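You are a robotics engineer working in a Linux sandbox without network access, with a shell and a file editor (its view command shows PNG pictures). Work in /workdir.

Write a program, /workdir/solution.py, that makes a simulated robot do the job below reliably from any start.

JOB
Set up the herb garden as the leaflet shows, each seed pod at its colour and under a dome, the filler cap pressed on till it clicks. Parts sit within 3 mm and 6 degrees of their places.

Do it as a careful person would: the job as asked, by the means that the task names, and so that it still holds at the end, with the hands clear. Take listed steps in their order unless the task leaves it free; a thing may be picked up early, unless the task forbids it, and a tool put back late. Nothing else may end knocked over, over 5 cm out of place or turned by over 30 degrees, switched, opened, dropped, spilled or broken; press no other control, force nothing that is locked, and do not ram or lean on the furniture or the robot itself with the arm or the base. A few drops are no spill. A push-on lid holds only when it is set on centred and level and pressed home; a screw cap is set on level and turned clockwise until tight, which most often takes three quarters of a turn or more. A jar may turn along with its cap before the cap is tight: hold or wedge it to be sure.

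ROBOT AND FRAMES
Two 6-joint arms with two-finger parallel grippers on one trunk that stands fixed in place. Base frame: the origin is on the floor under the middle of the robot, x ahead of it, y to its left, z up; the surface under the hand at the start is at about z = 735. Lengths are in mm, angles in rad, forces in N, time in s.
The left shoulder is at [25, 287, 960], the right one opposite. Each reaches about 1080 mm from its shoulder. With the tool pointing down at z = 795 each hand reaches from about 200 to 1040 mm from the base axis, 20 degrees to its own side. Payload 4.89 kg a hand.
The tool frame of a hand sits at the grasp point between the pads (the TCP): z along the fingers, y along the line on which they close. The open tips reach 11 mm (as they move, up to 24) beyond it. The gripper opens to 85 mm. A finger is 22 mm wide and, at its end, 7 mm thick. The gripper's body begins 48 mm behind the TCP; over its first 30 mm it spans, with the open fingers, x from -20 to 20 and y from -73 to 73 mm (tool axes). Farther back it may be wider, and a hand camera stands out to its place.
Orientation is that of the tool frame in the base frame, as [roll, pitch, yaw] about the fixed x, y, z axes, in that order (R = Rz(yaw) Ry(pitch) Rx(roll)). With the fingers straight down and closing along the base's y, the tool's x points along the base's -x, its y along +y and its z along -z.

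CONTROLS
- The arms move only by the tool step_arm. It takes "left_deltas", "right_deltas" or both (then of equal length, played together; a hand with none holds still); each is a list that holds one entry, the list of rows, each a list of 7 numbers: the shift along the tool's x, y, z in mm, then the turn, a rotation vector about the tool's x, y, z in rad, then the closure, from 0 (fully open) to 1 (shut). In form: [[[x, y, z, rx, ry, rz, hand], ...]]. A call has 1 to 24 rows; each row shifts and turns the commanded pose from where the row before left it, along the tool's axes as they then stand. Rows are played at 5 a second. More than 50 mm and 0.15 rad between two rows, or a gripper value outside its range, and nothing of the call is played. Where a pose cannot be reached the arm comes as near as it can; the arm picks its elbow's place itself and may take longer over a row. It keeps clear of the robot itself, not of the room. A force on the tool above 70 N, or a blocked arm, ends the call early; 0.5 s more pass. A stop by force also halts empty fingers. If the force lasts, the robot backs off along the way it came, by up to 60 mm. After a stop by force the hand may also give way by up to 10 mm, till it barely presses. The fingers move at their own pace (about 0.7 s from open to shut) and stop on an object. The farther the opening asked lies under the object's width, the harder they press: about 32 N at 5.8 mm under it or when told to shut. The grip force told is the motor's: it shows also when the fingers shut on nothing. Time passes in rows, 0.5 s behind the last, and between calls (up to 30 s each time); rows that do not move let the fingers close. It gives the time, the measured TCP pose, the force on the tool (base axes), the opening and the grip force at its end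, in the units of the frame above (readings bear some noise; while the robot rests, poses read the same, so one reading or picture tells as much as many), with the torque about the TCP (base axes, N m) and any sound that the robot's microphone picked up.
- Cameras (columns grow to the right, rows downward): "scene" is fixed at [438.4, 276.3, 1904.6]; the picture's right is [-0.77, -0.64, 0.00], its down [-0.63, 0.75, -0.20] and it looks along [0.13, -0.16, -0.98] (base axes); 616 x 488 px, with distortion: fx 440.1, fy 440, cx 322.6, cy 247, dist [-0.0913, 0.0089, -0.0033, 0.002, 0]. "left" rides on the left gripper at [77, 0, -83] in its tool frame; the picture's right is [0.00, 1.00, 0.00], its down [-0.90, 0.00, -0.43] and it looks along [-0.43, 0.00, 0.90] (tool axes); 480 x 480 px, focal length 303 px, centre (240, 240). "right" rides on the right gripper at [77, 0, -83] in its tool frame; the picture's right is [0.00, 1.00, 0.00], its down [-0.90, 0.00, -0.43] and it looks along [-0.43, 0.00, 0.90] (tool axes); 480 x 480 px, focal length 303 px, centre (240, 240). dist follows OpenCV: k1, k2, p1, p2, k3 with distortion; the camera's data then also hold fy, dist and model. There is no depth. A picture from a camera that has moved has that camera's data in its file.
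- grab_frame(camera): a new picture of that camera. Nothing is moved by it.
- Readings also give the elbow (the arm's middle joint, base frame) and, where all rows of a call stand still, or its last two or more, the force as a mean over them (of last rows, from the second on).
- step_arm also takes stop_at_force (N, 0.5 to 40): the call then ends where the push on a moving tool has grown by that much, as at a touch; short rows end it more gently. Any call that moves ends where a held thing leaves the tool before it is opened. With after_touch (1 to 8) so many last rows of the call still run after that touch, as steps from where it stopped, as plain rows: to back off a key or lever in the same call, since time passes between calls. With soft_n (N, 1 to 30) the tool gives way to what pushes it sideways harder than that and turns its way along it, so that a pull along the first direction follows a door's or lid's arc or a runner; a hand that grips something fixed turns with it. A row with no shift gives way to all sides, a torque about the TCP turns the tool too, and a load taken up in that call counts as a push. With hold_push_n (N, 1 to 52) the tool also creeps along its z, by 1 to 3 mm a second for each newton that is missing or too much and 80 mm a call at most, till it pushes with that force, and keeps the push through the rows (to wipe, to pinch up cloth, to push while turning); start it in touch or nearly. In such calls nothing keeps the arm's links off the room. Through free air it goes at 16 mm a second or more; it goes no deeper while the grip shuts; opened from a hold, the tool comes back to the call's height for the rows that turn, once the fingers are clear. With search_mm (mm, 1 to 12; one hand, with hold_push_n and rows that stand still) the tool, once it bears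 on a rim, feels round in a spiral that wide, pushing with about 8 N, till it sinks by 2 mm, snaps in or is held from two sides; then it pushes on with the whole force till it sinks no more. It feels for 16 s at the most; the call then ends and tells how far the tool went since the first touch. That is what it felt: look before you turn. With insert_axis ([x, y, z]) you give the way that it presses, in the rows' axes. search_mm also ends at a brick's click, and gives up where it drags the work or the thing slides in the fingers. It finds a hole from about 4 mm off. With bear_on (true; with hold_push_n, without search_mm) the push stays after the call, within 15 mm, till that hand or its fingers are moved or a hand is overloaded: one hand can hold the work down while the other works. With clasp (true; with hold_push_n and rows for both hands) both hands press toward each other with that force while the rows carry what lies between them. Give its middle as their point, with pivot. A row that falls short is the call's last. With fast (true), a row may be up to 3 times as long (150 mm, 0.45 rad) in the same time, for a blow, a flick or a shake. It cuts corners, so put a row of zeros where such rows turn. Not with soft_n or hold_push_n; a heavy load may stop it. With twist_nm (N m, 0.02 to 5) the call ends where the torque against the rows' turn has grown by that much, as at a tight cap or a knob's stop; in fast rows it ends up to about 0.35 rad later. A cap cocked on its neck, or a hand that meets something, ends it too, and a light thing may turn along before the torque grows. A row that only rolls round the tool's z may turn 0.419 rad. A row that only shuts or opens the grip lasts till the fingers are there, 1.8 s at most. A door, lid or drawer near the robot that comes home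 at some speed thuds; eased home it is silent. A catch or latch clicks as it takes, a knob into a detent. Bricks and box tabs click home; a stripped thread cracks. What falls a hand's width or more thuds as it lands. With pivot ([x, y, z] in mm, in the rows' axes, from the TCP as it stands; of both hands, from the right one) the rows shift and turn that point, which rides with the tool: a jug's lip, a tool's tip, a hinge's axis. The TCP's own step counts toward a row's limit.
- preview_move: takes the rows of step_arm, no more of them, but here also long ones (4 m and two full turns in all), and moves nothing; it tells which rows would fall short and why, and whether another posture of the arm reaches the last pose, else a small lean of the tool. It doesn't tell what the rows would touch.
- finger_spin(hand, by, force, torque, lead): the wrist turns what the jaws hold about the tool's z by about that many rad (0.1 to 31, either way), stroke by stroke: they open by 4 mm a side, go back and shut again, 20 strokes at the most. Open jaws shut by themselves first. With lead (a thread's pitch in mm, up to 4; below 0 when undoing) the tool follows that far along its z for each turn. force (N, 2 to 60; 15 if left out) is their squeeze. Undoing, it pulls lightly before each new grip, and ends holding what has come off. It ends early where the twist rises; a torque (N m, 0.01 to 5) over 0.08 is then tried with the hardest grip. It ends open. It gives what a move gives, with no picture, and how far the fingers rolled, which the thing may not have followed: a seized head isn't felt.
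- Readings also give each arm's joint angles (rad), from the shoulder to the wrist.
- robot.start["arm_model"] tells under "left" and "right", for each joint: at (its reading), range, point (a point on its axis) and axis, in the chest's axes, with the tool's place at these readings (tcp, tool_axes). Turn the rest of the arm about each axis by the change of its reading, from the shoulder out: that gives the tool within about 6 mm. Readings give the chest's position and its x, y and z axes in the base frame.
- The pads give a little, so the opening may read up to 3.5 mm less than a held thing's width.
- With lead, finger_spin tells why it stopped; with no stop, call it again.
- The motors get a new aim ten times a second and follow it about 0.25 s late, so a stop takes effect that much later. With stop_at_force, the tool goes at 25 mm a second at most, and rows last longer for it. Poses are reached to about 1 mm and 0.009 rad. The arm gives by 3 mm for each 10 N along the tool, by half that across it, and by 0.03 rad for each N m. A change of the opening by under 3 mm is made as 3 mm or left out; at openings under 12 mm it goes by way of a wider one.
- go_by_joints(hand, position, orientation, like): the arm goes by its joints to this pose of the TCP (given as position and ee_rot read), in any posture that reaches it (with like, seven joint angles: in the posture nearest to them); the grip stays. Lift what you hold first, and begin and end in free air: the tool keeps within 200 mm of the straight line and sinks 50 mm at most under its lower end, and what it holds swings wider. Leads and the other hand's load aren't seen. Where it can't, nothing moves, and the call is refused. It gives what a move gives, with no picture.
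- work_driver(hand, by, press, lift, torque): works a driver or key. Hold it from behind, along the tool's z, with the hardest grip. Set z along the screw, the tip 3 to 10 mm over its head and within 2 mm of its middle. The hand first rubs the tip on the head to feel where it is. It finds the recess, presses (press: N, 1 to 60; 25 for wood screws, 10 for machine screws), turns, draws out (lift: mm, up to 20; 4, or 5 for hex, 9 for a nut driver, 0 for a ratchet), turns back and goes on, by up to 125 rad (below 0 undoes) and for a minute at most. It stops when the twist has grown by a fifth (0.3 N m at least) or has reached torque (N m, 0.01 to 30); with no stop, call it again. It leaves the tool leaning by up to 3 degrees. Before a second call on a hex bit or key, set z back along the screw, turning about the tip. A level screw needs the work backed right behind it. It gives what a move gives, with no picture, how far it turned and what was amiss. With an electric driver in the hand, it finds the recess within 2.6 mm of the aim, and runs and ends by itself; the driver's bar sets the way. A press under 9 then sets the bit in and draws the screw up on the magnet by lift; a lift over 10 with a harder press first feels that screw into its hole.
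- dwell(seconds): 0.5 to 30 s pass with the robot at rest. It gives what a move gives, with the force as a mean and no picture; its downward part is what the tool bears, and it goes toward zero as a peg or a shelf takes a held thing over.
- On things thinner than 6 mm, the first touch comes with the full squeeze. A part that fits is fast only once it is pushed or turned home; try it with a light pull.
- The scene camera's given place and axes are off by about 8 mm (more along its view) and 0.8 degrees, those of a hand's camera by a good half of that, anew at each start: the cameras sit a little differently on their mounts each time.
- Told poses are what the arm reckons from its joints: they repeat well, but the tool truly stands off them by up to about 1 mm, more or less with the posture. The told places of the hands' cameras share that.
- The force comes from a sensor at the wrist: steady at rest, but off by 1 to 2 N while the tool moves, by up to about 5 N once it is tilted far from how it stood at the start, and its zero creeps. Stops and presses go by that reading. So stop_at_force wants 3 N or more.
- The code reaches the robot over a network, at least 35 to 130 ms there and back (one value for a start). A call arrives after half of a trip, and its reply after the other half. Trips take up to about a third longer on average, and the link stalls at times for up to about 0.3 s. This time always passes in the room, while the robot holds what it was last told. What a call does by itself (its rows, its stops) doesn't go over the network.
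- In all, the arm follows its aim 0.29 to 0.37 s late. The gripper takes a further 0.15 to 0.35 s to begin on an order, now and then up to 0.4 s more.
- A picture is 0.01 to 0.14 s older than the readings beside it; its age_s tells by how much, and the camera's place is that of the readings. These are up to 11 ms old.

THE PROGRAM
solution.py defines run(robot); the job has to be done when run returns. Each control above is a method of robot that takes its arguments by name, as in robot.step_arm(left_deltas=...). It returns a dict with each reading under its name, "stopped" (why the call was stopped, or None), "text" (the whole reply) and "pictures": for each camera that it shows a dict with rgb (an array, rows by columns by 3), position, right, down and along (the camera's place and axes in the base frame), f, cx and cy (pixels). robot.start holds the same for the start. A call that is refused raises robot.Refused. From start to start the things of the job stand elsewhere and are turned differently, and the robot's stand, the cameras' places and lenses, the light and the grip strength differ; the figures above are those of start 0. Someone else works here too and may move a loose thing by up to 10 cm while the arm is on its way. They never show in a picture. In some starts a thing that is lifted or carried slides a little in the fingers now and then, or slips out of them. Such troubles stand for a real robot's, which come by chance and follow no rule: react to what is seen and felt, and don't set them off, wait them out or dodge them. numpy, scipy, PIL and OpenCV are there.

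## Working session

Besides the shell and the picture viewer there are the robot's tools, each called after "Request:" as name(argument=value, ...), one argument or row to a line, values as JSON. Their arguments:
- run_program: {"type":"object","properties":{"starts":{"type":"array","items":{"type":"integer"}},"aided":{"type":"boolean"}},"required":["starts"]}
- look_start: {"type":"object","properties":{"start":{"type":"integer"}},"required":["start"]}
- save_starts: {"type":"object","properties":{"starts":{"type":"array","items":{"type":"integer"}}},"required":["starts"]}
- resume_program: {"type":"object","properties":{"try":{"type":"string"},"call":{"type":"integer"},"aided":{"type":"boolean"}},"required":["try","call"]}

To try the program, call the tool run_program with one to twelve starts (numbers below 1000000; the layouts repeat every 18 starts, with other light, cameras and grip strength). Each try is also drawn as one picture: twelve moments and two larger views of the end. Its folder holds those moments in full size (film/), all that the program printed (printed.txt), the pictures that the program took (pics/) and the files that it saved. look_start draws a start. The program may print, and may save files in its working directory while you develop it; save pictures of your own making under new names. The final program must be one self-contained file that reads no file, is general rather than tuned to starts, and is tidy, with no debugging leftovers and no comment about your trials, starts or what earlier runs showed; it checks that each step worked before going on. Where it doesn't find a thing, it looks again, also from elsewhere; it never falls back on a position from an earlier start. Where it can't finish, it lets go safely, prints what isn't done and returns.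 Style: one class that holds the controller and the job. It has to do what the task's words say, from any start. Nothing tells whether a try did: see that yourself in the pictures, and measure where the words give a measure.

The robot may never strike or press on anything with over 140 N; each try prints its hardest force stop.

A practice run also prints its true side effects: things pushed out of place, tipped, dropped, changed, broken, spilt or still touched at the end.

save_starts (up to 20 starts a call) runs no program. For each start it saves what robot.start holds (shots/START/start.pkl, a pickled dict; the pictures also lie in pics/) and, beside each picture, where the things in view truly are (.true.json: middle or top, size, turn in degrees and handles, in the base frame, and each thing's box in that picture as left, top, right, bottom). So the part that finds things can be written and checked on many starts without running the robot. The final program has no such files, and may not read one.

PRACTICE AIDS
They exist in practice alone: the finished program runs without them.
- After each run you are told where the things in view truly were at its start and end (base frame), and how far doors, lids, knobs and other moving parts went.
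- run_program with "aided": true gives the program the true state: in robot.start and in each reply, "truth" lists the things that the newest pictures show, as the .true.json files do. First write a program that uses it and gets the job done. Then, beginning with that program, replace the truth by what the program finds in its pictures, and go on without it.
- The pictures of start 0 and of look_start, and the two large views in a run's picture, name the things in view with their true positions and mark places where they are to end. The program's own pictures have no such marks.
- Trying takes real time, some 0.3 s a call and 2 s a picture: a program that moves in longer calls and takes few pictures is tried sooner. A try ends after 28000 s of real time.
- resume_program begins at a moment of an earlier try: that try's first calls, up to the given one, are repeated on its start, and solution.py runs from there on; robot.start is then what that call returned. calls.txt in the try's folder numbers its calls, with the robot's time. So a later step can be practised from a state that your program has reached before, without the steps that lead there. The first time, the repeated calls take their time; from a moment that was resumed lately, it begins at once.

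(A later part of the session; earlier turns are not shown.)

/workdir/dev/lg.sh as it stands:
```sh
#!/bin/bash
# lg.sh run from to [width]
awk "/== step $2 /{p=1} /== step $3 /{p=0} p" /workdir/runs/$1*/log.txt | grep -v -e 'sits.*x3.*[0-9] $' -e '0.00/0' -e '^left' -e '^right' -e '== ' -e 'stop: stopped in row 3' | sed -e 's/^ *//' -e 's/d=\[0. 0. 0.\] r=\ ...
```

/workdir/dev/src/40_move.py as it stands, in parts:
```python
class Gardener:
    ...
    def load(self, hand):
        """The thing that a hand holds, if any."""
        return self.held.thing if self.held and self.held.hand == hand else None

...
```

Request:
run_program(
  starts=[0,2,3,7,8,10],
  aided=true,
)

```text
start 0: the program ran to its end; ended at 910 s after 452 calls; force stops 0; side effects: none; picture: runs/011_start0/film.png
truly, at the start (base frame, mm): herb garden tank middle [660.0, 19.0, 773.0], turned -10.0 degrees; water pump middle [624.0, 420.0, 761.0], turned 112.0 degrees; planting deck middle [787.0, 361.0, 751.0], turned -84.0 degrees; net pot middle [660.0, 455.0, 765.0], turned -84.0 degrees; basil seed pod middle [663.0, -324.0, 769.0], turned -92.0 degrees; sprouting dome middle [608.0, -163.0, 757.0], turned -92.0 degrees; net pot middle [666.0, 402.0, 765.0], turned -84.0 degrees; chives seed pod middle [670.0, -166.0, 769.0], turned -92.0 degrees; sprouting dome middle [570.0, -215.0, 757.0], turned -92.0 degrees; net pot middle [671.0, 350.0, 765.0], turned -84.0 degrees; dill seed pod middle [665.0, -272.0, 769.0], turned -92.0 degrees; sprouting dome middle [603.0, -269.0, 757.0], turned -92.0 degrees; net pot middle [676.0, 297.0, 765.0], turned -84.0 degrees; mint seed pod middle [661.0, -377.0, 769.0], turned -92.0 degrees; sprouting dome middle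 [565.0, -320.0, 757.0], turned -92.0 degrees; net pot middle [681.0, 244.0, 765.0], turned -84.0 degrees
truly, at the end (base frame, mm): herb garden tank middle [660.0, 18.0, 773.0], turned -10.0 degrees; planting deck middle [658.0, 4.0, 817.0], turned -10.0 degrees; net pot middle [609.0, 0.0, 797.0], turned -108.0 degrees; basil seed pod middle [562.0, 9.0, 805.0], turned -74.0 degrees; sprouting dome middle [656.0, -9.0, 829.0], turned -160.0 degrees; net pot middle [656.0, -8.0, 797.0], turned 147.0 degrees; chives seed pod middle [609.0, 0.0, 805.0], turned -72.0 degrees; sprouting dome middle [561.0, 8.0, 829.0], turned -57.0 degrees; net pot middle [704.0, -16.0, 797.0], turned -48.0 degrees; sprouting dome middle [753.0, -24.0, 829.0], turned -89.0 degrees; net pot middle [562.0, 8.0, 797.0], turned -48.0 degrees; mint seed pod middle [704.0, -16.0, 805.0], turned -74.0 degrees; sprouting dome middle [609.0, 0.0, 829.0], turned -86.0 degrees; net pot middle [752.0, -24.0, 797.0], turned -96.0 degrees; chilli seed pod middle [753.0, -24.0, 805.0], turned -72.0 degrees; sprouting dome middle [704.0, -16.0, 829.0], turned -75.0 degrees
The herb garden is set up.

start 2: the program ran to its end; ended at 879 s after 433 calls; force stops 0; side effects: none; picture: runs/011_start2/film.png
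truly, at the start (base frame, mm): herb garden tank middle [781.0, 80.0, 773.0], turned -89.0 degrees; water pump middle [644.0, 387.0, 761.0], turned -16.0 degrees; planting deck middle [833.0, 377.0, 751.0], turned -91.0 degrees; net pot middle [718.0, 485.0, 765.0], turned -91.0 degrees; basil seed pod middle [709.0, -288.0, 769.0], turned -93.0 degrees; sprouting dome middle [654.0, -127.0, 757.0], turned -93.0 degrees; net pot middle [717.0, 432.0, 765.0], turned -91.0 degrees; chives seed pod middle [716.0, -130.0, 769.0], turned -93.0 degrees; sprouting dome middle [616.0, -178.0, 757.0], turned -93.0 degrees; net pot middle [716.0, 379.0, 765.0], turned -91.0 degrees; dill seed pod middle [712.0, -235.0, 769.0], turned -93.0 degrees; sprouting dome middle [650.0, -232.0, 757.0], turned -93.0 degrees; net pot middle [715.0, 327.0, 765.0], turned -91.0 degrees; mint seed pod middle [707.0, -341.0, 769.0], turned -93.0 degrees; sprouting dome middle [611.0, -283.0, 757.0], turned -93.0 degrees; net pot middle [713.0, 274.0, 765.0], turned -91.0 degrees
truly, at the end (base frame, mm): herb garden tank middle [781.0, 80.0, 773.0], turned -89.0 degrees; planting deck middle [768.0, 79.0, 817.0], turned -89.0 degrees; net pot middle [756.0, 31.0, 797.0], turned -132.0 degrees; basil seed pod middle [756.0, 175.0, 805.0], turned -31.0 degrees; sprouting dome middle [757.0, 78.0, 829.0], turned -76.0 degrees; net pot middle [757.0, 78.0, 797.0], turned 117.0 degrees; chives seed pod middle [755.0, 127.0, 805.0], turned -31.0 degrees; sprouting dome middle [755.0, 174.0, 829.0], turned -31.0 degrees; net pot middle [755.0, 174.0, 797.0], turned -165.0 degrees; dill seed pod middle [757.0, 78.0, 805.0], turned -48.0 degrees; sprouting dome middle [756.0, 126.0, 829.0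], turned -180.0 degrees; net pot middle [755.0, 126.0, 797.0], turned 150.0 degrees; mint seed pod middle [757.0, 32.0, 805.0], turned -30.0 degrees; sprouting dome middle [758.0, -17.0, 829.0], turned -29.0 degrees; net pot middle [758.0, -17.0, 797.0], turned -166.0 degrees; chilli seed pod middle [757.0, -16.0, 805.0], turned -31.0 degrees
The herb garden is set up.

start 3: the program ran to its end; ended at 124 s after 50 calls; force stops 0; side effects: none; picture: runs/011_start3/film.png
truly, at the start (base frame, mm): herb garden tank middle [433.0, -10.0, 773.0], turned -82.0 degrees; water pump middle [297.0, 339.0, 761.0], turned -70.0 degrees; planting deck middle [527.0, 306.0, 751.0], turned -92.0 degrees; net pot middle [360.0, 439.0, 759.0], turned -126.0 degrees; basil seed pod middle [396.0, -366.0, 769.0], turned -150.0 degrees; sprouting dome middle [372.0, -206.0, 757.0], turned -92.0 degrees; net pot middle [412.0, 363.0, 765.0], turned -92.0 degrees; chives seed pod middle [434.0, -208.0, 769.0], turned -92.0 degrees; sprouting dome middle [334.0, -257.0, 757.0], turned -92.0 degrees; net pot middle [410.0, 310.0, 765.0], turned -92.0 degrees; dill seed pod middle [430.0, -314.0, 769.0], turned -92.0 degrees; sprouting dome middle [368.0, -311.0, 757.0], turned -92.0 degrees; net pot middle [408.0, 258.0, 765.0], turned -92.0 degrees; mint seed pod middle [426.0, -419.0, 769.0], turned -92.0 degrees; sprouting dome middle [330.0, -363.0, 757.0], turned -92.0 degrees; net pot middle [405.0, 205.0, 765.0], turned -92.0 degrees
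truly, at the end (base frame, mm): herb garden tank middle [433.0, -10.0, 773.0], turned -82.0 degrees; water pump middle [297.0, 339.0, 761.0], turned -70.0 degrees; planting deck middle [527.0, 306.0, 751.0], turned -92.0 degrees; net pot middle [360.0, 439.0, 759.0], turned -126.0 degrees; basil seed pod middle [396.0, -366.0, 769.0], turned -150.0 degrees; sprouting dome middle [372.0, -206.0, 757.0], turned -92.0 degrees; net pot middle [412.0, 363.0, 765.0], turned -92.0 degrees; chives seed pod middle [434.0, -208.0, 769.0], turned -92.0 degrees; sprouting dome middle [334.0, -257.0, 757.0], turned -92.0 degrees; net pot middle [410.0, 310.0, 765.0], turned -92.0 degrees; dill seed pod middle [430.0, -314.0, 769.0], turned -92.0 degrees; sprouting dome middle [368.0, -311.0, 757.0], turned -92.0 degrees; net pot middle [408.0, 258.0, 765.0], turned -92.0 degrees; mint seed pod middle [426.0, -419.0, 769.0], turned -92.0 degrees; sprouting dome middle [330.0, -363.0, 757.0], turned -92.0 degrees; net pot middle [405.0, 205.0, 765.0], turned -92.0 degrees
Stopped: the right hand was stopped on its way. Not done: pump, deck, filler cap, net pot, net pot, net pot, net pot, net pot, seed pod, seed pod, seed pod, seed pod, seed pod, dome, dome, dome, dome, dome, lamp post, lamp hood

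start 7: the program ran to its end; ended at 1177 s after 551 calls; force stops 0; side effects: none; picture: runs/011_start7/film.png
truly, at the start (base frame, mm): herb garden tank middle [422.0, 5.0, 773.0], turned 179.0 degrees; water pump middle [352.0, 308.0, 761.0], turned -90.0 degrees; planting deck middle [559.0, 310.0, 751.0], turned -90.0 degrees; net pot middle [327.0, 431.0, 765.0], turned 95.0 degrees; basil seed pod middle [420.0, -381.0, 769.0], turned -93.0 degrees; sprouting dome middle [366.0, -220.0, 757.0], turned -93.0 degrees; net pot middle [440.0, 362.0, 765.0], turned -89.0 degrees; chives seed pod middle [428.0, -223.0, 769.0], turned -93.0 degrees; sprouting dome middle [327.0, -271.0, 757.0], turned -93.0 degrees; net pot middle [442.0, 309.0, 765.0], turned -90.0 degrees; dill seed pod middle [422.0, -329.0, 769.0], turned -93.0 degrees; sprouting dome middle [361.0, -325.0, 757.0], turned -93.0 degrees; net pot middle [442.0, 256.0, 765.0], turned -90.0 degrees; mint seed pod middle [417.0, -434.0, 769.0], turned -93.0 degrees; sprouting dome middle [322.0, -376.0, 757.0], turned -93.0 degrees; net pot middle [383.0, 214.0, 765.0], turned 86.0 degrees
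truly, at the end (base frame, mm): herb garden tank middle [422.0, -1.0, 773.0], turned 177.0 degrees; planting deck middle [424.0, 12.0, 817.0], turned 177.0 degrees; net pot middle [327.0, 30.0, 797.0], turned 50.0 degrees; basil seed pod middle [519.0, 19.0, 805.0], turned -50.0 degrees; sprouting dome middle [643.0, 79.0, 756.0], turned 177.0 degrees; net pot middle [520.0, 20.0, 797.0], turned -75.0 degrees; chives seed pod middle [470.0, 23.0, 805.0], turned -56.0 degrees; sprouting dome middle [519.0, 20.0, 829.0], turned -94.0 degrees; net pot middle [423.0, 24.0, 797.0], turned 159.0 degrees; dill seed pod middle [422.0, 24.0, 805.0], turned -34.0 degrees; sprouting dome middle [422.0, 24.0, 829.0], turned -137.0 degrees; net pot middle [471.0, 22.0, 797.0], turned -94.0 degrees; mint seed pod middle [374.0, 28.0, 805.0], turned -4.0 degrees; sprouting dome middle [327.0, 30.0, 829.0], turned -77.0 degrees; net pot middle [375.0, 27.0, 797.0], turned 87.0 degrees; chilli seed pod middle [326.0, 29.0, 805.0], turned 26.0 degrees
Stopped: the dome did not go down into its place. Not done: dome, lamp hood

start 8: the program ran to its end; ended at 900 s after 421 calls; force stops 0; side effects: none; picture: runs/011_start8/film.png
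truly, at the start (base frame, mm): herb garden tank middle [371.0, 142.0, 773.0], turned -102.0 degrees; water pump middle [318.0, 467.0, 761.0], turned 149.0 degrees; planting deck middle [542.0, 445.0, 751.0], turned -90.0 degrees; net pot middle [425.0, 551.0, 765.0], turned -90.0 degrees; basil seed pod middle [432.0, -221.0, 769.0], turned -87.0 degrees; sprouting dome middle [362.0, -66.0, 757.0], turned -87.0 degrees; net pot middle [425.0, 498.0, 765.0], turned -90.0 degrees; chives seed pod middle [423.0, -63.0, 769.0], turned -87.0 degrees; sprouting dome middle [328.0, -121.0, 757.0], turned -87.0 degrees; net pot middle [425.0, 445.0, 765.0], turned -90.0 degrees; dill seed pod middle [429.0, -168.0, 769.0], turned -87.0 degrees; sprouting dome middle [367.0, -172.0, 757.0], turned -87.0 degrees; net pot middle [332.0, 325.0, 765.0], turned 18.0 degrees; mint seed pod middle [434.0, -274.0, 769.0], turned -87.0 degrees; sprouting dome middle [334.0, -226.0, 757.0], turned -87.0 degrees; net pot middle [425.0, 339.0, 765.0], turned -90.0 degrees
truly, at the end (base frame, mm): herb garden tank middle [371.0, 142.0, 773.0], turned -102.0 degrees; planting deck middle [359.0, 144.0, 817.0], turned -102.0 degrees; net pot middle [338.0, 100.0, 797.0], turned 7.0 degrees; basil seed pod middle [368.0, 239.0, 805.0], turned -8.0 degrees; sprouting dome middle [348.0, 146.0, 829.0], turned 5.0 degrees; net pot middle [347.0, 146.0, 797.0], turned -170.0 degrees; chives seed pod middle [356.0, 193.0, 805.0], turned -71.0 degrees; sprouting dome middle [367.0, 239.0, 829.0], turned -31.0 degrees; net pot middle [367.0, 239.0, 797.0], turned -27.0 degrees; dill seed pod middle [347.0, 145.0, 805.0], turned -101.0 degrees; sprouting dome middle [328.0, 51.0, 829.0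], turned -52.0 degrees; net pot middle [356.0, 193.0, 797.0], turned -8.0 degrees; mint seed pod middle [339.0, 100.0, 805.0], turned -39.0 degrees; sprouting dome middle [356.0, 194.0, 829.0], turned -22.0 degrees; net pot middle [328.0, 51.0, 797.0], turned -179.0 degrees; chilli seed pod middle [328.0, 50.0, 805.0], turned 37.0 degrees
The herb garden is set up.

start 10: the program ran to its end; ended at 916 s after 438 calls; force stops 0; side effects: none; picture: runs/011_start10/film.png
truly, at the start (base frame, mm): herb garden tank middle [411.0, -22.0, 773.0], turned -89.0 degrees; water pump middle [255.0, 325.0, 761.0], turned -79.0 degrees; planting deck middle [468.0, 283.0, 751.0], turned -91.0 degrees; net pot middle [354.0, 392.0, 765.0], turned -91.0 degrees; basil seed pod middle [370.0, -383.0, 769.0], turned -88.0 degrees; sprouting dome middle [303.0, -226.0, 757.0], turned -88.0 degrees; net pot middle [353.0, 339.0, 765.0], turned -91.0 degrees; chives seed pod middle [365.0, -224.0, 769.0], turned -88.0 degrees; sprouting dome middle [269.0, -280.0, 757.0], turned -88.0 degrees; net pot middle [351.0, 286.0, 765.0], turned -91.0 degrees; dill seed pod middle [401.0, -322.0, 769.0], turned -83.0 degrees; sprouting dome middle [307.0, -332.0, 757.0], turned -88.0 degrees; net pot middle [279.0, 249.0, 765.0], turned -80.0 degrees; mint seed pod middle [372.0, -435.0, 769.0], turned -88.0 degrees; sprouting dome middle [272.0, -386.0, 757.0], turned -88.0 degrees; net pot middle [349.0, 180.0, 765.0], turned -91.0 degrees
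truly, at the end (base frame, mm): herb garden tank middle [412.0, -22.0, 773.0], turned -89.0 degrees; planting deck middle [399.0, -22.0, 817.0], turned -89.0 degrees; net pot middle [387.0, -71.0, 797.0], turned -167.0 degrees; basil seed pod middle [384.0, 73.0, 805.0], turned 19.0 degrees; sprouting dome middle [385.0, -22.0, 829.0], turned -161.0 degrees; net pot middle [386.0, -22.0, 797.0], turned -48.0 degrees; chives seed pod middle [385.0, 25.0, 805.0], turned -26.0 degrees; sprouting dome middle [390.0, -118.0, 829.0], turned -43.0 degrees; net pot middle [385.0, 25.0, 797.0], turned -133.0 degrees; dill seed pod middle [386.0, -21.0, 805.0], turned -36.0 degrees; sprouting dome middle [385.0, 24.0, 829.0], turned -11.0 degrees; net pot middle [390.0, -118.0, 797.0], turned -54.0 degrees; mint seed pod middle [387.0, -72.0, 805.0], turned -31.0 degrees; sprouting dome middle [384.0, 73.0, 829.0], turned -9.0 degrees; net pot middle [384.0, 73.0, 797.0], turned -104.0 degrees; chilli seed pod middle [390.0, -119.0, 805.0], turned -23.0 degrees
The herb garden is set up.
```

View /workdir/runs/011_start0/film.png

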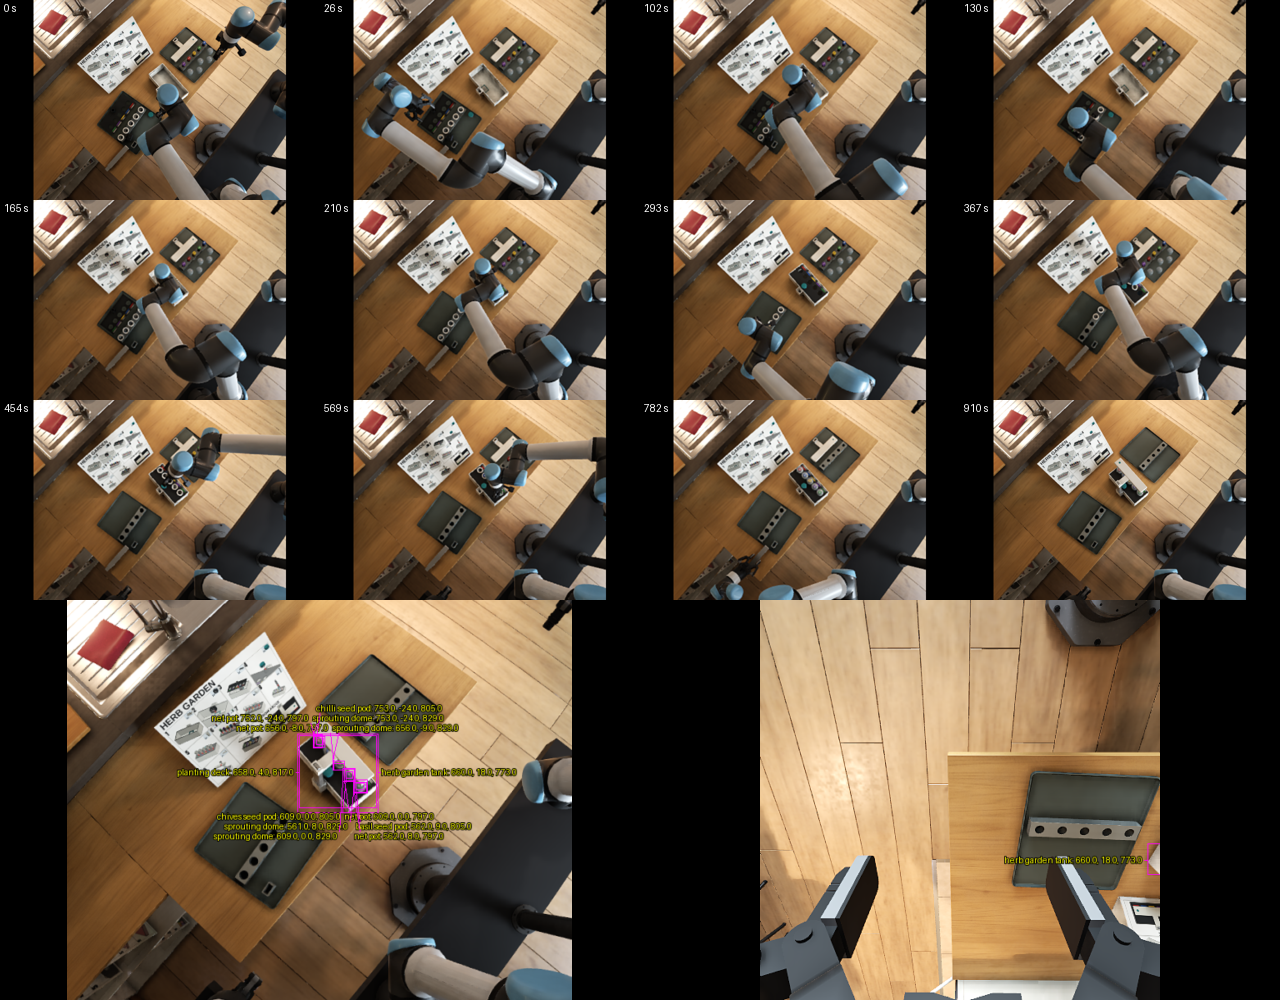

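```bash
cd /workdir/runs; grep -m3 -A12 -e SHORT -e stop: 011_start3/log.txt | cut -c1-260 | head -24; grep -c . 011_start3/log.txt; grep MISHAP 011_start3/log.txt | sort | uniq -c; for s in 0 2 8 10; do echo "--- $s"; /workdir/dev/lg.sh 011_start$s 0 99 140 | grep -e 'search' -e BAD -e MISHAP -e SHORT -e heard -e PARK -e 'stop:' | grep -v 'pump 0.*0.00/'; done
```

```text
   SHORT (292.8,339.0,843.5 y-157.9 t168.0) (311.6,276.7,869.9 y-160.3 t168.3) time: 104.8
left_position: [430.2, 560.4, 1175.3]
left_ee_rot: [3.141, -0.001, -3.138]
left_contact_force: [0.9, 0.5, -0.1]
left_moment: [-0.09, 0.12, 0.0]
left_grip_width: 85.1
left_grasp_force: 0.2
left_joint angles: [-0.707, -0.276, 0.0, 1.723, 1.443, 1.573, -0.705]
left_elbow: [-24.0, 339.1, 136
   MISHAP the right hand was stopped on its way
== step 0 pump call 39 t=105 real=187 cpu=48
   plan pump(295.5,340.2,739.4 y112.1 t0.0)  right c28 (2,1) w40 o56/56 lean 12/12
   SHORT (292.8,339.0,843.5 y-157.9 t168.0) (311.9,276.5,870.2 y-160.3 t168.3) time: 106.1
left_position: [430.2, 560.2, 1175.3]
left_ee_rot: [3.141, -0.001, -3.14]
left_contact_force: [0.5, 0.1, -0.6]
left_moment: [-0.04, 0.06, 0.0]
left_grip_width: 85.1
left_grasp_force: 0.0
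left_joint angles: [-0.707, -0.276, 0.0, 1.723, 1.443, 1.573, -0.705]
left_elbow: [-24.0, 339.1, 1369
   MISHAP the right hand was stopped on its way
== step 0 pump call 40 t=106 real=188 cpu=48
   plan pump(295.5,340.2,739.4 y112.1 t0.0)  right c28 (2,1) w40 o56/56 lean 12/12
164
     11    MISHAP the right hand was stopped on its way
--- 0
stop: stopped in row 7 (left hand): the held thing left the tool; the commanded pose is now the measured one [ 0.3 -0.2 -0.2]
MISHAP the pump slipped out of the fingers
search [ 1.1 1.8 -1.4] [-0.5 0. -0.6] : it sank and bears ag [1.6, 0.8, 0.3] 1.0
heard 124 snap
search [ 0.8 0.2 -2.8] [-0.5 1.4 -0.1] : it sank and bears ag [0.1, 1.7, -28.4] 1.1
MISHAP the lamp hood is not where it was
--- 2
heard 104 snap
MISHAP the dome is not where it was
--- 8
heard 107 snap
search [ 1.8 -3.7 1.9] [-2.7 15.5 6.4] [1.4, -3.9, -4.6] 1.1
SHORT (369.2,238.2,903.7 y-128.1 t179.1) (370.4,233.2,899.7 y-128.1 t179.6) time: 745.6
sits#138 pump 0 v130x3 0.23/1 d=[ 0.5 -1.9 0.2] y1.9 t0.0 BAD
sits#162 pump 0 v138x3 0.24/3 d=[ 0.5 -1.8 0.2] y2.0 t0.0 BAD
--- 10
search [ 0. -0.1 -0.3] [-1. 0.5 1.1] : it sank and bears ag [0.2, 0.4, -7.3] 1.2
heard 111 snap
MISHAP the fingers did not get hold of the net pot
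search [-0.6 -0.3 3. ] [ 4.9 -1.9 6.6] [-1.0, -0.5, -2.3] 1.5
```

```bash
cd /workdir/runs; echo 0; ../dev/lg.sh 011_start0 0 1 | grep -v found | tail -22; echo 7; ../dev/lg.sh 011_start7 13 99 | grep -v -e register -e found -e 'pump 0' | head -120
```

```text
0
grip True 40.0 31.2 [0.3 0. 0.1]
hold 0.53 gain -0.00 moved 0.0 d=[-0. -0. 0.] r=[ 0. 0. -0.]
held#1 pump v18 0.25/121 TRUE d=[-0.2 0.8 -0.3] t0
stop: stopped in row 7 (left hand): the held thing left the tool; the commanded pose is now the measured one [ 0.3 -0.2 
LOST pump (624.1,419.7,769.7 y112.4 t0.2)
MISHAP the pump slipped out of the fingers
plan pump(614.8,421.1,738.9 y109.0 t0.0) left c3 (1,3) w40 o56/56 lean 0/0
confirm#2 pump v24 0.48/142 d=[ 0.7 0.3 -0. ] r=[-0. 0. -0.9] TRUE d=[-1.5 1.4 -0.3] t0
grip True 40.0 31.2 [-0.2 -0.7 -0.2]
hold 0.59 gain -0.00 moved 0.1 d=[ 0. -0. -0.] r=[-0. 0. 0.]
held#3 pump v25 0.28/115 TRUE d=[-1.2 0.5 -0.3] t0
hold 0.12 gain 0.40 moved 9.7 d=[-0.2 -0. 9. ] r=[-0. 2.2 0. ]
held#4 pump v26 0.43/71 TRUE d=[ 0.6 0.1 -0.5] t2
register v26 0.64/213 d=[-0.3 0.4 -0.1] yaw 0.00
aim [-0.58 -0.32 15.51] 40.0
hold 0.48 gain 0.01 moved 2.3 d=[-1.3 -0. 1.5] r=[-0. -0.5 -0. ]
held#5 pump v27 0.43/71 TRUE d=[ 0.1 0.5 -0.3] t1
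register v27 0.60/210 d=[-0.2 0.2 -0.1] yaw -0.00
aim [ 0.87 -0.35 14.76] 40.0
touch True 8.9 [-0.5 0.4 -0.8] 40.0 31.2
search [ 1.1 1.8 -1.4] [-0.5 0. -0.6] : it sank and bears ag [1.6, 0.8, 0.3] 1.0
sits#6 pump 0 v28x1 0.53/88 d=[0.7 0.5 0. ] y4.0 t0.0 
7
plan dome(360.5,-324.5,739.6 y-0.7 t0.0) right c7 (3,4) w43 o59/59 lean 12/12
plan dome(360.5,-324.5,739.6 y-0.7 t0.0) right c7 (3,4) w43 o59/59 lean 12/12
confirm#90 dome v95 0.72/60 d=[-0.7 -0.3 -0.1] r=[ 0.1 0. -0.6] TRUE d=[ 0. -0.2 0.6] t0
grip True 44.0 21.1 [-1.7 0.6 0.5]
hold 0.89 gain -0.00 moved 0.0 d=[-0. -0. 0.] r=[-0. 0. -0.]
held#91 dome v96 0.49/60 TRUE d=[ 1. -0.5 0.9] t0
hold 0.64 gain -0.01 moved 1.1 d=[ 0.7 -0. -0.4] r=[-0. -0.9 0. ]
held#92 dome v97 0.43/60 TRUE d=[ 0.2 -0.6 0.6] t0
aim [-7.04 0.41 27.38] 44.0
hold 0.71 gain -0.01 moved 0.8 d=[ 0.5 0. -0.3] r=[-0. -0.6 0. ]
held#93 dome v98 0.51/60 TRUE d=[ 0.1 -0.5 0.7] t0
aim [-3.25 -0.16 18.13] 44.0
touch True 0.1 [-1.9 0.6 -0.7] 44.0 21.0
sits#94 dome 13 v99x1 0.54/60 d=[-0.5 -0.4 -0. ] y-0.5 t0.0 
plan dome(366.3,-219.3,739.6 y1.1 t0.0) right c2 (2,1) w43 o59/59 lean 0/0
confirm#95 dome v100 0.71/60 d=[-0.3 0. 0. ] r=[0. 0. 0.4] TRUE d=[ 0.8 -0.6 0.6] t0
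grip True 43.5 18.8 [-1.7 0.3 0.6]
hold 0.89 gain 0.00 moved 0.0 d=[ 0. -0. -0.] r=[-0. -0. 0.]
held#96 dome v101 0.41/60 TRUE d=[ 0.8 -0.4 0.6] t0
hold 0.54 gain 0.04 moved 3.1 d=[1.7 0.1 1.1] r=[-0. -2.8 0. ]
held#97 dome v102 0.35/60 TRUE d=[ 0.6 -1.1 0.8] t0
aim [ 1.09 0.85 27.63] 43.5
hold 0.55 gain 0.04 moved 1.6 d=[-0.5 0.2 0.7] r=[-0. 1.9 -0. ]
held#98 dome v103 0.33/60 TRUE d=[ 0.4 -1.1 0.4] t0
aim [ 0.04 0.46 19.22] 43.5
touch True 0.1 [-1.9 1. -0.1] 43.5 19.2
sits#99 dome 14 v104x1 0.56/60 d=[ 0.2 -1. 0. ] y-0.4 t0.0 
plan dome(355.2,-430.7,739.6 y0.7 t0.0) right c4 (3,1) w43 o59/59 lean 12/12
confirm#100 dome v105 0.68/60 d=[-0.2 0.3 -0. ] r=[ 0.1 0. -0.4]
grip True 43.5 17.7 [-1.9 0.1 0. ]
hold 0.87 gain 0.00 moved 0.0 d=[ 0. 0. -0.] r=[ 0. -0. 0.]
held#101 dome v106 0.47/60 
hold 0.61 gain -0.05 moved 2.2 d=[ 0.7 -0.1 1. ] r=[0. 1.9 0. ]
held#102 dome v107 0.39/60 
aim [-4.71 -0.36 26.21] 43.5
hold 0.67 gain 0.04 moved 1.7 d=[ 0.6 -0. -0.4] r=[ 0. -2.6 0. ]
held#103 dome v108 0.46/60 
aim [-4.01 -0.23 18.88] 43.5
touch True -0.1 [-1.4 0. -0.9] 43.5 17.9
sits#104 dome 15 v109x1 0.59/60 d=[ 0.7 -0.9 -0. ] y-1.4 t0.0 
plan dome(327.5,-269.9,739.6 y-0.7 t0.0) right c3 (2,1) w43 o59/59 lean 12/12
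confirm#105 dome v110 0.56/60 d=[-0.4 0.1 -0.1] r=[ 0.1 0. -0.4] TRUE d=[ 1.2 -0.9 0.9] t0
grip True 44.0 20.4 [-1.6 -0.1 2.9]
hold 0.87 gain -0.01 moved 0.3 d=[ 0.1 0. -0.1] r=[ 0. -0.5 0. ]
held#106 dome v111 0.48/60 TRUE d=[ 0.3 -1. 0.7] t0
hold 0.54 gain 0.03 moved 2.1 d=[ 0.7 -0.1 0.7] r=[ 0. -3.1 0. ]
held#107 dome v112 0.38/60 TRUE d=[ 0.2 -0.8 0.3] t0
aim [-5.62 -0.49 26.45] 44.0
touch True 0.2 [-1.4 -0.6 -0.3] 44.0 20.0
sits#108 dome 16 v113x1 0.50/60 d=[ 0.6 -0.1 -0. ] y-0.2 t0.0 
plan dome(321.2,-375.1,739.6 y0.4 t0.0) right c7 (4,4) w43 o59/59 lean 24/24
confirm#109 dome v114 0.61/42 d=[ 0.8 -0.5 0.4] r=[ 0.3 0. -0.7] TRUE d=[-1.7 -0.4 -0.1] t0
grip True 44.0 21.0 [-1.8 0.3 -0.6]
hold 0.87 gain -0.00 moved 0.0 d=[ 0. 0. -0.] r=[ 0. -0. -0.]
held#110 dome v115 0.36/60 TRUE d=[-1.7 -0.1 -0.1] t0
hold 0.64 gain 0.01 moved 0.6 d=[ 0.3 -0.1 -0.4] r=[0. 0.4 0. ]
held#111 dome v116 0.50/60 TRUE d=[-1.5 -0.9 0. ] t0
aim [-9.86 -0.74 24.37] 44.0
hold 0.67 gain -0.10 moved 2.0 d=[-1.1 0.1 0.8] r=[-0. 1.9 -0. ]
held#112 dome v117 0.53/60 TRUE d=[-1.4 -0.6 -0.3] t0
aim [-7.92 0.15 17.13] 44.0
touch True 0.0 [-1.8 0.1 -0.6] 44.0 20.4
sits#113 dome 17 v118x1 0.78/42 d=[-0.7 0.3 0. ] y-0.7 t0.0 
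plan lamp post(331.9,365.9,778.5 y118.0 t94.0) left c24 (13,11) w30 o46/46 lean 49/45
plan lamp post(331.9,365.9,778.5 y118.0 t94.0) left c24 (13,11) w30 o46/46 lean 49/45
confirm#132 lamp post v122 0.79/108 d=[-0.1 0.1 -0.1] r=[ 0. 0. -0.]
grip True 29.9 42.2 [-2.1 -0.2 -0.6]
hold 0.59 gain 0.20 moved 3.6 d=[ 0.3 -0. 0.9] r=[ 0.1 -1.1 -0.1]
held#133 lamp post v123 0.59/91 
hold 0.46 gain 0.20 moved 3.5 d=[-1.8 0.2 3. ] r=[ 0.1 0.1 -0.1]
held#134 lamp post v124 0.46/91 
aim [52.36 -0.86 53.47] 29.9
hold 0.46 gain 0.21 moved 2.9 d=[-0.7 -0.2 -0.7] r=[ 0.1 -0.9 -0.1]
held#135 lamp post v125 0.67/87 
aim [47.47 0.21 45.26] 29.9
hold 0.62 gain 0.03 moved 2.4 d=[-1.6 0.1 1. ] r=[ 0.1 0.9 -0.1]
held#136 lamp post v126 0.65/89 
aim [44.45 -0.9 46.38] 29.9
touch True 15.7 [-1.4 1.7 -2.1] 29.9 41.7
search [-10. -2.4 7.5] [6.4 5.9 6.1] [-2.8, -11.9, -0.8] 1.4
sits#137 lamp post 18 v127x1 0.32/102 d=[ 0.6 -0.1 -0. ] y-5.7 t0.0 BAD
plan lamp hood(592.0,-337.4,739.6 y-93.0 t0.0) right c5 (3,2) w33 o49/49 lean 0/0
SHORT (430.0,560.0,1175.0 y180.0 t180.0) (438.5,561.9,1167.1 y179.2 t179.2) time: 802.1
MISHAP the left hand was stopped on its way
plan lamp hood(592.0,-337.4,739.6 y-93.0 t0.0) right c5 (3,2) w33 o49/49 lean 0/0
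sits#142 net pot 4 v130x3 0.40/225 d=[ 1.5 -4.1 1.2] y0.0 t0.0 BAD
sits#149 seed pod 11 v130x3 0.25/112 d=[ 1.3 -0.5 1.1] y0.3 t0.0 BAD
sits#154 dome 16 v130x3 0.22/114 d=[-1.1 -1.6 -1.7] y-0.4 t0.0 BAD
sits#156 lamp post 18 v130x3 0.31/394 d=[ 2.5 3.5 -0.8] y-5.2 t2.0 BAD
LOST dome (519.0,27.2,810.4 y177.4 t0.0)
LOST lamp post (421.2,-58.4,753.7 y178.8 t0.0)
MISHAP the dome does not sit right
plan dome(521.3,21.1,809.1 y178.1 t9.8) left c3 (2,1) w43 o59/59 lean 10/0
sits#161 net pot 4 v138x3 0.36/242 d=[ 2.7 -5.6 1.7] y0.5 t0.0 BAD
sits#163 net pot 6 v138x3 0.34/229 d=[ 0.3 -5.7 0.4] y0.8 t0.0 BAD
sits#166 seed pod 9 v138x3 0.23/118 d=[ 0.4 -1.4 0.1] y-0.4 t0.0 BAD
sits#168 seed pod 11 v138x3 0.18/108 d=[-1. -0.4 0.1] y0.3 t0.0 BAD
sits#171 dome 14 v138x3 0.21/152 d=[-0.9 -3.6 1.6] y-1.8 t0.0 BAD
LOST dome (472.9,29.5,810.5 y175.8 t0.0)
MISHAP the dome does not sit right
plan dome(521.3,21.1,809.1 y178.1 t9.8) left c4 (2,2) w43 o59/59 lean 10/0
sits#178 net pot 4 v146x3 0.36/246 d=[ 2.6 -6. 2.1] y0.7 t0.0 BAD
sits#180 net pot 6 v146x3 0.34/229 d=[ 0.4 -5.7 -0. ] y0.7 t0.0 BAD
sits#183 seed pod 9 v146x3 0.23/118 d=[-0.5 -2. -1.5] y-0.3 t0.0 BAD
sits#185 seed pod 11 v146x3 0.21/107 d=[-2. -0.6 -0.2] y0.2 t0.0 BAD
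plan dome(521.3,21.1,809.1 y178.1 t9.8) left c4 (2,2) w43 o59/59 lean 10/0
confirm#190 dome v147 0.48/41 d=[-0.8 -0.3 -0. ] r=[-0. 0. -0.] TRUE d=[ 1.6 0.7 -2. ] t0
grip True 44.9 20.7 [-0.2 1. 4.2]
hold 0.82 gain -0.04 moved 0.9 d=[ 0.2 -0. -0.1] r=[ 0. -1.8 0. ]
held#191 dome v148 0.44/40 TRUE d=[ 0.2 0.4 -3.1] t2
hold 0.14 gain 0.26 moved 8.6 d=[-8.2 0.1 -1.4] r=[-0. 1.1 -0. ]
held#192 dome v149 0.32/56 TRUE d=[-4.1 0. -2.9] t41
MISHAP the tank is not where it was
plan dome(481.8,22.1,843.1 y-167.0 t0.8) left c3 (1,2) w43 o59/59 lean 1/1
heard 441 thud
SHORT (400.0,440.0,1065.0 y162.5 t180.0) (395.5,442.3,1060.3 y162.8 t179.8) time: 914.7
MISHAP the left hand was stopped on its way
plan dome(401.9,440.5,1027.3 y-167.2 t0.9) left c3 (1,2) w43 o59/59 lean 0/1
plan dome(401.9,440.5,1027.3 y-167.2 t0.9) left c2 (1,2) w43 o59/59 lean 0/1
hold 0.40 gain 0.04 moved 0.5 d=[-0.4 -0.1 -0.3] r=[ 0. -0.1 0. ]
```

```bash
cd /workdir; python - <<'EOF'
import pickle
s=pickle.load(open('shots/3/start.pkl','rb'))
for h in('left','right'):
    m=s['arm_model'][h]
    for k,v in m.items():
        if isinstance(v,list) and isinstance(v[0],dict):
            for j in v: print(j)
        else: print(k,v)
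EOF
for s in 0 2 8 10; do echo "--- $s"; dev/lg.sh 011_start$s 18 99 | grep -v -e found -e 'pump 0' -e '^held' -e '^aim'; grep 'sits.*lamp' runs/011_start$s/log.txt | tail -3; done
```

```text
at [0.27611, 0.32795, 0.0, 1.50273, 1.83015, 1.57359, 0.27629]
range [[-2.96706, 2.96706], [-1.65806, 1.95477], [0.0, 0.0], [0.03491, 2.86234], [-1.15192, 4.76475], [-2.96706, 2.96706], [-3.05433, 3.05433]]
point [[60.0, 420.0, 0.0], [22.4, 287.2, 0.0], [22.4, 287.2, 0.0], [189.8, 375.9, 402.4], [554.3, 272.6, 301.6], [519.7, 150.5, 301.6], [615.9, 123.5, 201.6]]
axis [[0.0, 0.0, -1.0], [0.2727, 0.9621, 0.0], [0.0, 0.0, 0.0], [0.2727, 0.9621, 0.0], [-0.2727, -0.9621, 0.0], [0.9621, -0.2727, -0.0004], [-0.0004, -0.0028, 1.0]]
slides [False, False, False, False, False, False, False]
tcp [616.0, 123.9, 59.6]
tool_axes [[-1.0, -0.0001, -0.0004], [-0.0001, 1.0, 0.0028], [0.0004, 0.0028, -1.0]]
at [-0.24068, 0.02653, 0.0, 1.72945, 1.7565, 1.5708, -0.24051]
range [[-2.96706, 2.96706], [-1.65806, 1.95477], [0.0, 0.0], [0.03491, 2.86234], [-1.15192, 4.76475], [-2.96706, 2.96706], [-3.05433, 3.05433]]
point [[60.0, -420.0, 0.0], [92.9, -286.0, 0.0], [92.9, -286.0, 0.0], [72.6, -415.9, 424.8], [446.8, -507.8, 352.7], [477.1, -384.4, 352.7], [574.3, -408.3, 252.7]]
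axis [[0.0, 0.0, 1.0], [0.2384, 0.9712, 0.0], [0.0, 0.0, 0.0], [0.2384, 0.9712, 0.0], [-0.2384, -0.9712, 0.0], [-0.9712, 0.2384, -0.0006], [0.0005, -0.0002, -1.0]]
slides [False, False, False, False, False, False, False]
tcp [574.3, -408.3, 110.7]
tool_axes [[-1.0, 0.0002, -0.0005], [0.0002, 1.0, -0.0002], [0.0005, -0.0002, -1.0]]
--- 0
plan lamp post(596.7,475.6,754.1 y-1.6 t94.4) left c33 (14,12) w30 o46/46 lean 49/45
register v130 0.64/3233 d=[-0.8 -1.1 -1.6] yaw -0.06
plan lamp post(596.7,475.6,754.1 y-1.6 t94.4) left c33 (14,12) w30 o46/46 lean 49/45
confirm#136 lamp post v131 0.82/59 d=[1.1 0.3 1.3] r=[-0. -0. 0.]
grip True 29.9 25.5 [-0.5 1.9 -1.3]
hold 0.47 gain 0.30 moved 2.7 d=[ 0.5 0.2 -0.6] r=[-0.1 -1.1 0. ]
hold 0.60 gain 0.09 moved 0.6 d=[ 0. -0.3 0. ] r=[ 0.1 0.2 -0.1]
register v133 0.48/808 d=[-0.5 0.1 -0.1] yaw 0.00
hold 0.65 gain -0.00 moved 2.4 d=[ 1.2 -0. 0.4] r=[-0. -0.9 0. ]
register v134 0.53/801 d=[-0.1 0.1 -0. ] yaw 0.01
touch True 49.2 [-1.1 1.3 -2.6] 29.9 25.5
search [ 0.8 0.2 -2.8] [-0.5 1.4 -0.1] : it sank and bears ag [0.1, 1.7, -28.4] 1.1
sits#140 lamp post 18 v135x1 0.52/103 d=[-0.3 -0.9 0. ] y-1.7 t0.0 
plan lamp hood(835.7,-279.5,740.1 y-92.4 t0.0) right c4 (3,1) w33 o49/49 lean 0/0
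register v138 0.65/3645 d=[1.1 0.9 1.1] yaw 0.12
plan lamp hood(835.7,-279.5,740.1 y-92.4 t0.0) right c4 (3,1) w33 o49/49 lean 0/0
confirm#160 lamp hood v139 0.12/268 d=[-0.2 -3.9 0. ] r=[0. 0. 0.4]
LOST lamp hood (835.7,-279.5,740.1 y-92.4 t0.0)
MISHAP the lamp hood is not where it was
plan lamp hood(810.8,-264.1,740.1 y-94.4 t0.0) right c4 (3,1) w33 o49/49 lean 0/0
confirm#161 lamp hood v145 0.79/266 d=[-0.2 0.4 0. ] r=[-0. 0. -0.]
grip True 32.8 31.0 [-0.2 1. 1. ]
hold 0.55 gain 0.20 moved 1.0 d=[-0. -0.1 0.2] r=[-0.2 0.5 0.3]
hold 0.57 gain 0.12 moved 6.3 d=[-0.2 0.1 1.3] r=[-0. -4.1 0. ]
register v147 0.69/641 d=[-0. -0. 0.] yaw 0.00
hold 0.56 gain 0.03 moved 1.8 d=[-0.3 0.1 0.6] r=[ 0. -0.9 0. ]
register v148 0.69/632 d=[-0. 0.2 0. ] yaw 0.00
hold 0.58 gain 0.10 moved 4.6 d=[0.1 0. 0.7] r=[-0.1 -3.2 0. ]
register v149 0.71/630 d=[ 0. -0. 0.] yaw 0.00
touch True -0.6 [-0.6 0.7 1.3] 32.8 31.1
sits#166 lamp hood 19 v150x1 0.63/268 d=[-0.6 -2.1 0. ] y-0.9 t0.2 
register v153 0.54/2477 d=[-0.1 -0. -0.5] yaw -0.04
END calls 452 real=1136 cpu=85
   sits#166 lamp hood 19 v150x1 0.63/268 d=[-0.6 -2.1  0. ] y-0.9 t0.2 
   sits#185 lamp post 18 v153x3 0.72/59 d=[-0.   0.9 -1.4] y0.2 t2.5 
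   sits#186 lamp hood 19 v153x3 0.67/700 d=[-0.4 -1.8  0. ] y-1.0 t1.4 
--- 2
plan lamp post(669.2,451.9,739.4 y72.7 t0.0) left c3 (1,2) w30 o46/46 lean 0/0
register v130 0.71/3157 d=[ 0.4 -0.7 -0.6] yaw 0.00
plan lamp post(669.2,451.9,739.4 y72.7 t0.0) left c3 (1,2) w30 o46/46 lean 0/0
confirm#136 lamp post v131 0.59/136 d=[ 0. 0.3 -0. ] r=[-0. 0. -0.2]
grip True 30.0 30.1 [-0.2 0.3 1.1]
hold 0.61 gain 0.10 moved 2.4 d=[-0.5 -0. 2.2] r=[ 0.2 0.3 -0. ]
hold 0.75 gain 0.03 moved 0.8 d=[ 0.3 0. -0.3] r=[-0. -0.3 -0. ]
register v133 0.73/1063 d=[ 0.1 -0. 0. ] yaw 0.00
touch True -0.0 [-0.2 0.5 0.8] 30.0 30.4
sits#139 lamp post 18 v134x1 0.62/108 d=[-1. 0.1 0. ] y0.7 t0.0 
plan lamp hood(881.4,-242.7,739.7 y-92.3 t0.0) right c6 (4,3) w33 o49/49 lean 12/12
register v137 0.71/2838 d=[-0.4 0.3 0.8] yaw 0.16
plan lamp hood(881.4,-242.7,739.7 y-92.3 t0.0) right c6 (4,3) w33 o49/49 lean 12/12
confirm#159 lamp hood v138 0.70/257 d=[ 0. 0.2 -0. ] r=[0. 0. 0.1]
grip True 32.5 37.7 [0.4 0.8 0.7]
hold 0.65 gain 0.13 moved 2.6 d=[-0.9 -0.1 1.5] r=[ 0.1 -0.6 -0.1]
hold 0.65 gain 0.01 moved 0.1 d=[-0.1 -0. 0. ] r=[ 0. 0.1 -0. ]
register v140 0.74/922 d=[ 0.2 -0. -0.1] yaw -0.00
hold 0.65 gain -0.00 moved 0.4 d=[-0. -0.1 0.1] r=[ 0. -0.1 -0. ]
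register v141 0.72/884 d=[ 0. 0.1 -0. ] yaw 0.00
hold 0.66 gain 0.00 moved 0.7 d=[-0.1 -0. 0.2] r=[ 0. -0.4 -0. ]
register v142 0.72/889 d=[-0. -0. -0.] yaw -0.00
touch True -1.5 [0.7 0.2 0.8] 32.5 36.7
sits#164 lamp hood 19 v143x1 0.53/258 d=[ 0.2 -1.4 -0. ] y0.1 t0.1 
register v146 0.59/2125 d=[-0.4 0.2 -0.2] yaw -0.01
END calls 433 real=1089 cpu=78
   sits#164 lamp hood 19 v143x1 0.53/258 d=[ 0.2 -1.4 -0. ] y0.1 t0.1 
   sits#183 lamp post 18 v146x3 0.71/64 d=[-2.1  0.4 -0.9] y-0.3 t0.9 
   sits#184 lamp hood 19 v146x3 0.63/608 d=[ 0.8 -0.6  0.2] y0.1 t1.5 
--- 8
plan lamp post(391.2,596.1,735.0 y-177.7 t0.0) left c2 (1,1) w30 o46/46 lean 0/0
register v121 0.65/3557 d=[-0.9 -0.7 -1.4] yaw 0.21
plan lamp post(391.2,596.1,735.0 y-177.7 t0.0) left c2 (1,1) w30 o46/46 lean 0/0
confirm#132 lamp post v122 0.60/136 d=[ 0.1 -0.8 -0. ] r=[0. 0. 3.4]
grip True 30.0 34.5 [0.2 0.6 1.2]
hold 0.53 gain 0.17 moved 3.4 d=[0.3 0.1 1.9] r=[-0.2 -1.1 -0. ]
hold 0.55 gain 0.24 moved 2.7 d=[0.3 0.1 2.2] r=[-0.2 -0.6 0. ]
register v124 0.73/1061 d=[-0.4 -0. 0. ] yaw -0.00
hold 0.71 gain 0.04 moved 2.6 d=[-0.2 0. 0.6] r=[0. 1. 0.]
register v125 0.73/1046 d=[ 0.4 -0. 0. ] yaw -0.00
hold 0.70 gain 0.07 moved 2.5 d=[ 0.1 -0. -0.5] r=[-0. -0.9 0. ]
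register v126 0.74/1019 d=[-0.2 0.2 0. ] yaw -0.01
touch True -1.0 [0.2 0.1 0.7] 30.0 34.4
sits#137 lamp post 18 v127x1 0.64/111 d=[-0.5 0.7 0. ] y0.6 t0.0 
plan lamp hood(599.6,-159.3,739.6 y-87.1 t0.0) right c4 (3,1) w33 o49/49 lean 0/0
register v130 0.65/3606 d=[1.2 0.3 1.1] yaw -0.08
plan lamp hood(599.6,-159.3,739.6 y-87.1 t0.0) right c4 (3,1) w33 o49/49 lean 0/0
confirm#157 lamp hood v131 0.79/257 d=[ 0.4 -0.7 -0. ] r=[-0. 0. -0.1]
grip True 32.4 42.1 [-0.1 -0.4 0.4]
hold 0.66 gain 0.10 moved 1.7 d=[ 0.3 0. -0.3] r=[-0.1 0.9 -0.1]
hold 0.76 gain 0.01 moved 0.4 d=[ 0.1 -0. -0.2] r=[-0. 0.1 -0. ]
register v133 0.64/396 d=[ 0.1 -0.1 0. ] yaw 0.00
hold 0.77 gain 0.00 moved 0.0 d=[-0. 0. 0.] r=[-0. -0. -0.]
register v134 0.63/376 d=[-0.1 -0.1 0. ] yaw 0.00
touch True -0.6 [0.5 0.2 0.1] 32.4 42.0
sits#161 lamp hood 19 v135x1 0.48/251 d=[-0.3 -1.1 0. ] y-0.1 t0.3 
register v138 0.50/2880 d=[ 0.1 0.4 -0.7] yaw -0.04
END calls 421 real=1205 cpu=74
   sits#161 lamp hood 19 v135x1 0.48/251 d=[-0.3 -1.1  0. ] y-0.1 t0.3 
   sits#180 lamp post 18 v138x3 0.61/101 d=[ 0.1 -1.1  2.6] y-1.8 t0.9 
   sits#181 lamp hood 19 v138x3 0.64/916 d=[ 1.8 -0.7 -1.3] y1.5 t1.7 
--- 10
plan lamp post(249.8,417.8,739.8 y4.2 t0.0) left c6 (3,2) w14 o30/30 lean 12/12
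register v128 0.67/3563 d=[ 0.4 -0.9 -0.8] yaw -0.16
plan lamp post(249.8,417.8,739.8 y4.2 t0.0) left c6 (3,2) w14 o30/30 lean 12/12
confirm#134 lamp post v129 0.66/106 d=[ 0. -0.3 0. ] r=[ 0.6 0. -3. ]
grip True 14.0 27.7 [-0.3 0.3 0.9]
hold 0.64 gain 0.05 moved 1.6 d=[ 0. -0.1 0.4] r=[0.1 0.5 0. ]
hold 0.60 gain 0.03 moved 1.9 d=[0.5 0. 0.2] r=[-0. -0.8 -0. ]
register v131 0.73/972 d=[-0.3 0. 0. ] yaw -0.00
hold 0.59 gain 0.02 moved 1.8 d=[-0.5 -0. 0.7] r=[ 0. 0.7 -0. ]
register v132 0.73/937 d=[-0.1 -0.2 0. ] yaw -0.00
hold 0.52 gain 0.07 moved 6.3 d=[0.6 0.1 0. ] r=[-0.3 2. -0. ]
register v133 0.73/950 d=[-0. 0.2 -0. ] yaw -0.00
touch True 0.6 [0.4 0.2 0.4] 14.0 27.5
sits#139 lamp post 18 v134x1 0.46/88 d=[ 0.1 -0.3 -0. ] y-3.9 t0.0 
plan lamp hood(538.9,-323.8,739.3 y-88.1 t0.0) right c4 (3,1) w33 o49/49 lean 0/0
register v137 0.63/3564 d=[0.4 0.7 0.7] yaw -0.05
plan lamp hood(538.9,-323.8,739.3 y-88.1 t0.0) right c4 (3,1) w33 o49/49 lean 0/0
confirm#159 lamp hood v138 0.76/234 d=[ 0.5 -0.1 -0. ] r=[-0. 0. -0.1]
grip True 32.4 32.4 [ 0. -0.6 0.1]
hold 0.72 gain -0.05 moved 3.5 d=[ 0.3 -0.1 1.1] r=[-0. -2. 0.1]
hold 0.58 gain 0.02 moved 1.8 d=[-0.1 -0.1 -0.6] r=[-0.1 0.8 0.2]
register v140 0.70/327 d=[-0. 0.1 0. ] yaw 0.00
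touch True -1.1 [ 0.6 -0.6 0.5] 32.4 32.7
sits#162 lamp hood 19 v141x1 0.61/232 d=[-0.2 -1.6 -0. ] y-0.4 t0.1 
register v144 0.48/2809 d=[ 0.3 -0.1 -0.4] yaw -0.04
END calls 438 real=1194 cpu=80
   sits#162 lamp hood 19 v141x1 0.61/232 d=[-0.2 -1.6 -0. ] y-0.4 t0.1 
   sits#181 lamp post 18 v144x3 0.61/77 d=[-1.4  0.7 -0.3] y0.2 t0.5 
   sits#182 lamp hood 19 v144x3 0.54/840 d=[ 1.3 -0.7 -0.7] y-0.2 t1.6 
```

```bash
cd /workdir; python - <<'EOF'
import pickle,glob,collections
for r in sorted(glob.glob('runs/011*')):
    m,f=pickle.load(open(r+'/meta.pkl','rb'))
    c=collections.Counter(t['name'] for v in m for t in v['truth'])
    print(r,{k:v for k,v in c.items() if 'pod' not in k},max(len(v['truth']) for v in m),min(len(v['truth']) for v in m))
EOF
ls runs/011_start0 runs/011_start0/film; du -sh runs/011_start0/*
```

```text
runs/011_start0 {'herb garden tank': 154, 'water pump': 154, 'planting deck': 154, 'net pot': 770, 'sprouting dome': 616} 16 16
runs/011_start10 {'herb garden tank': 145, 'water pump': 145, 'planting deck': 145, 'net pot': 725, 'sprouting dome': 580} 16 16
runs/011_start2 {'herb garden tank': 147, 'water pump': 147, 'planting deck': 147, 'net pot': 735, 'sprouting dome': 588} 16 16
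runs/011_start3 {'herb garden tank': 17, 'water pump': 17, 'planting deck': 17, 'net pot': 85, 'sprouting dome': 68} 16 16
runs/011_start7 {'herb garden tank': 185, 'water pump': 185, 'planting deck': 185, 'net pot': 925, 'sprouting dome': 740} 16 16
runs/011_start8 {'herb garden tank': 139, 'water pump': 139, 'planting deck': 139, 'net pot': 695, 'sprouting dome': 556} 16 16
runs/011_start0:
calls.txt
ck
film
film.png
log.txt
meta.pkl
pics
printed.txt
solution.py
v

runs/011_start0/film:
00_0s.png
01_26s.png
02_102s.png
03_130s.png
04_165s.png
05_210s.png
06_293s.png
07_367s.png
08_454s.png
09_569s.png
10_782s.png
11_910s.png
12K	runs/011_start0/calls.txt
25M	runs/011_start0/ck
3.4M	runs/011_start0/film
1.5M	runs/011_start0/film.png
36K	runs/011_start0/log.txt
2.5M	runs/011_start0/meta.pkl
48M	runs/011_start0/pics
4.0K	runs/011_start0/printed.txt
88K	runs/011_start0/solution.py
49M	runs/011_start0/v
```

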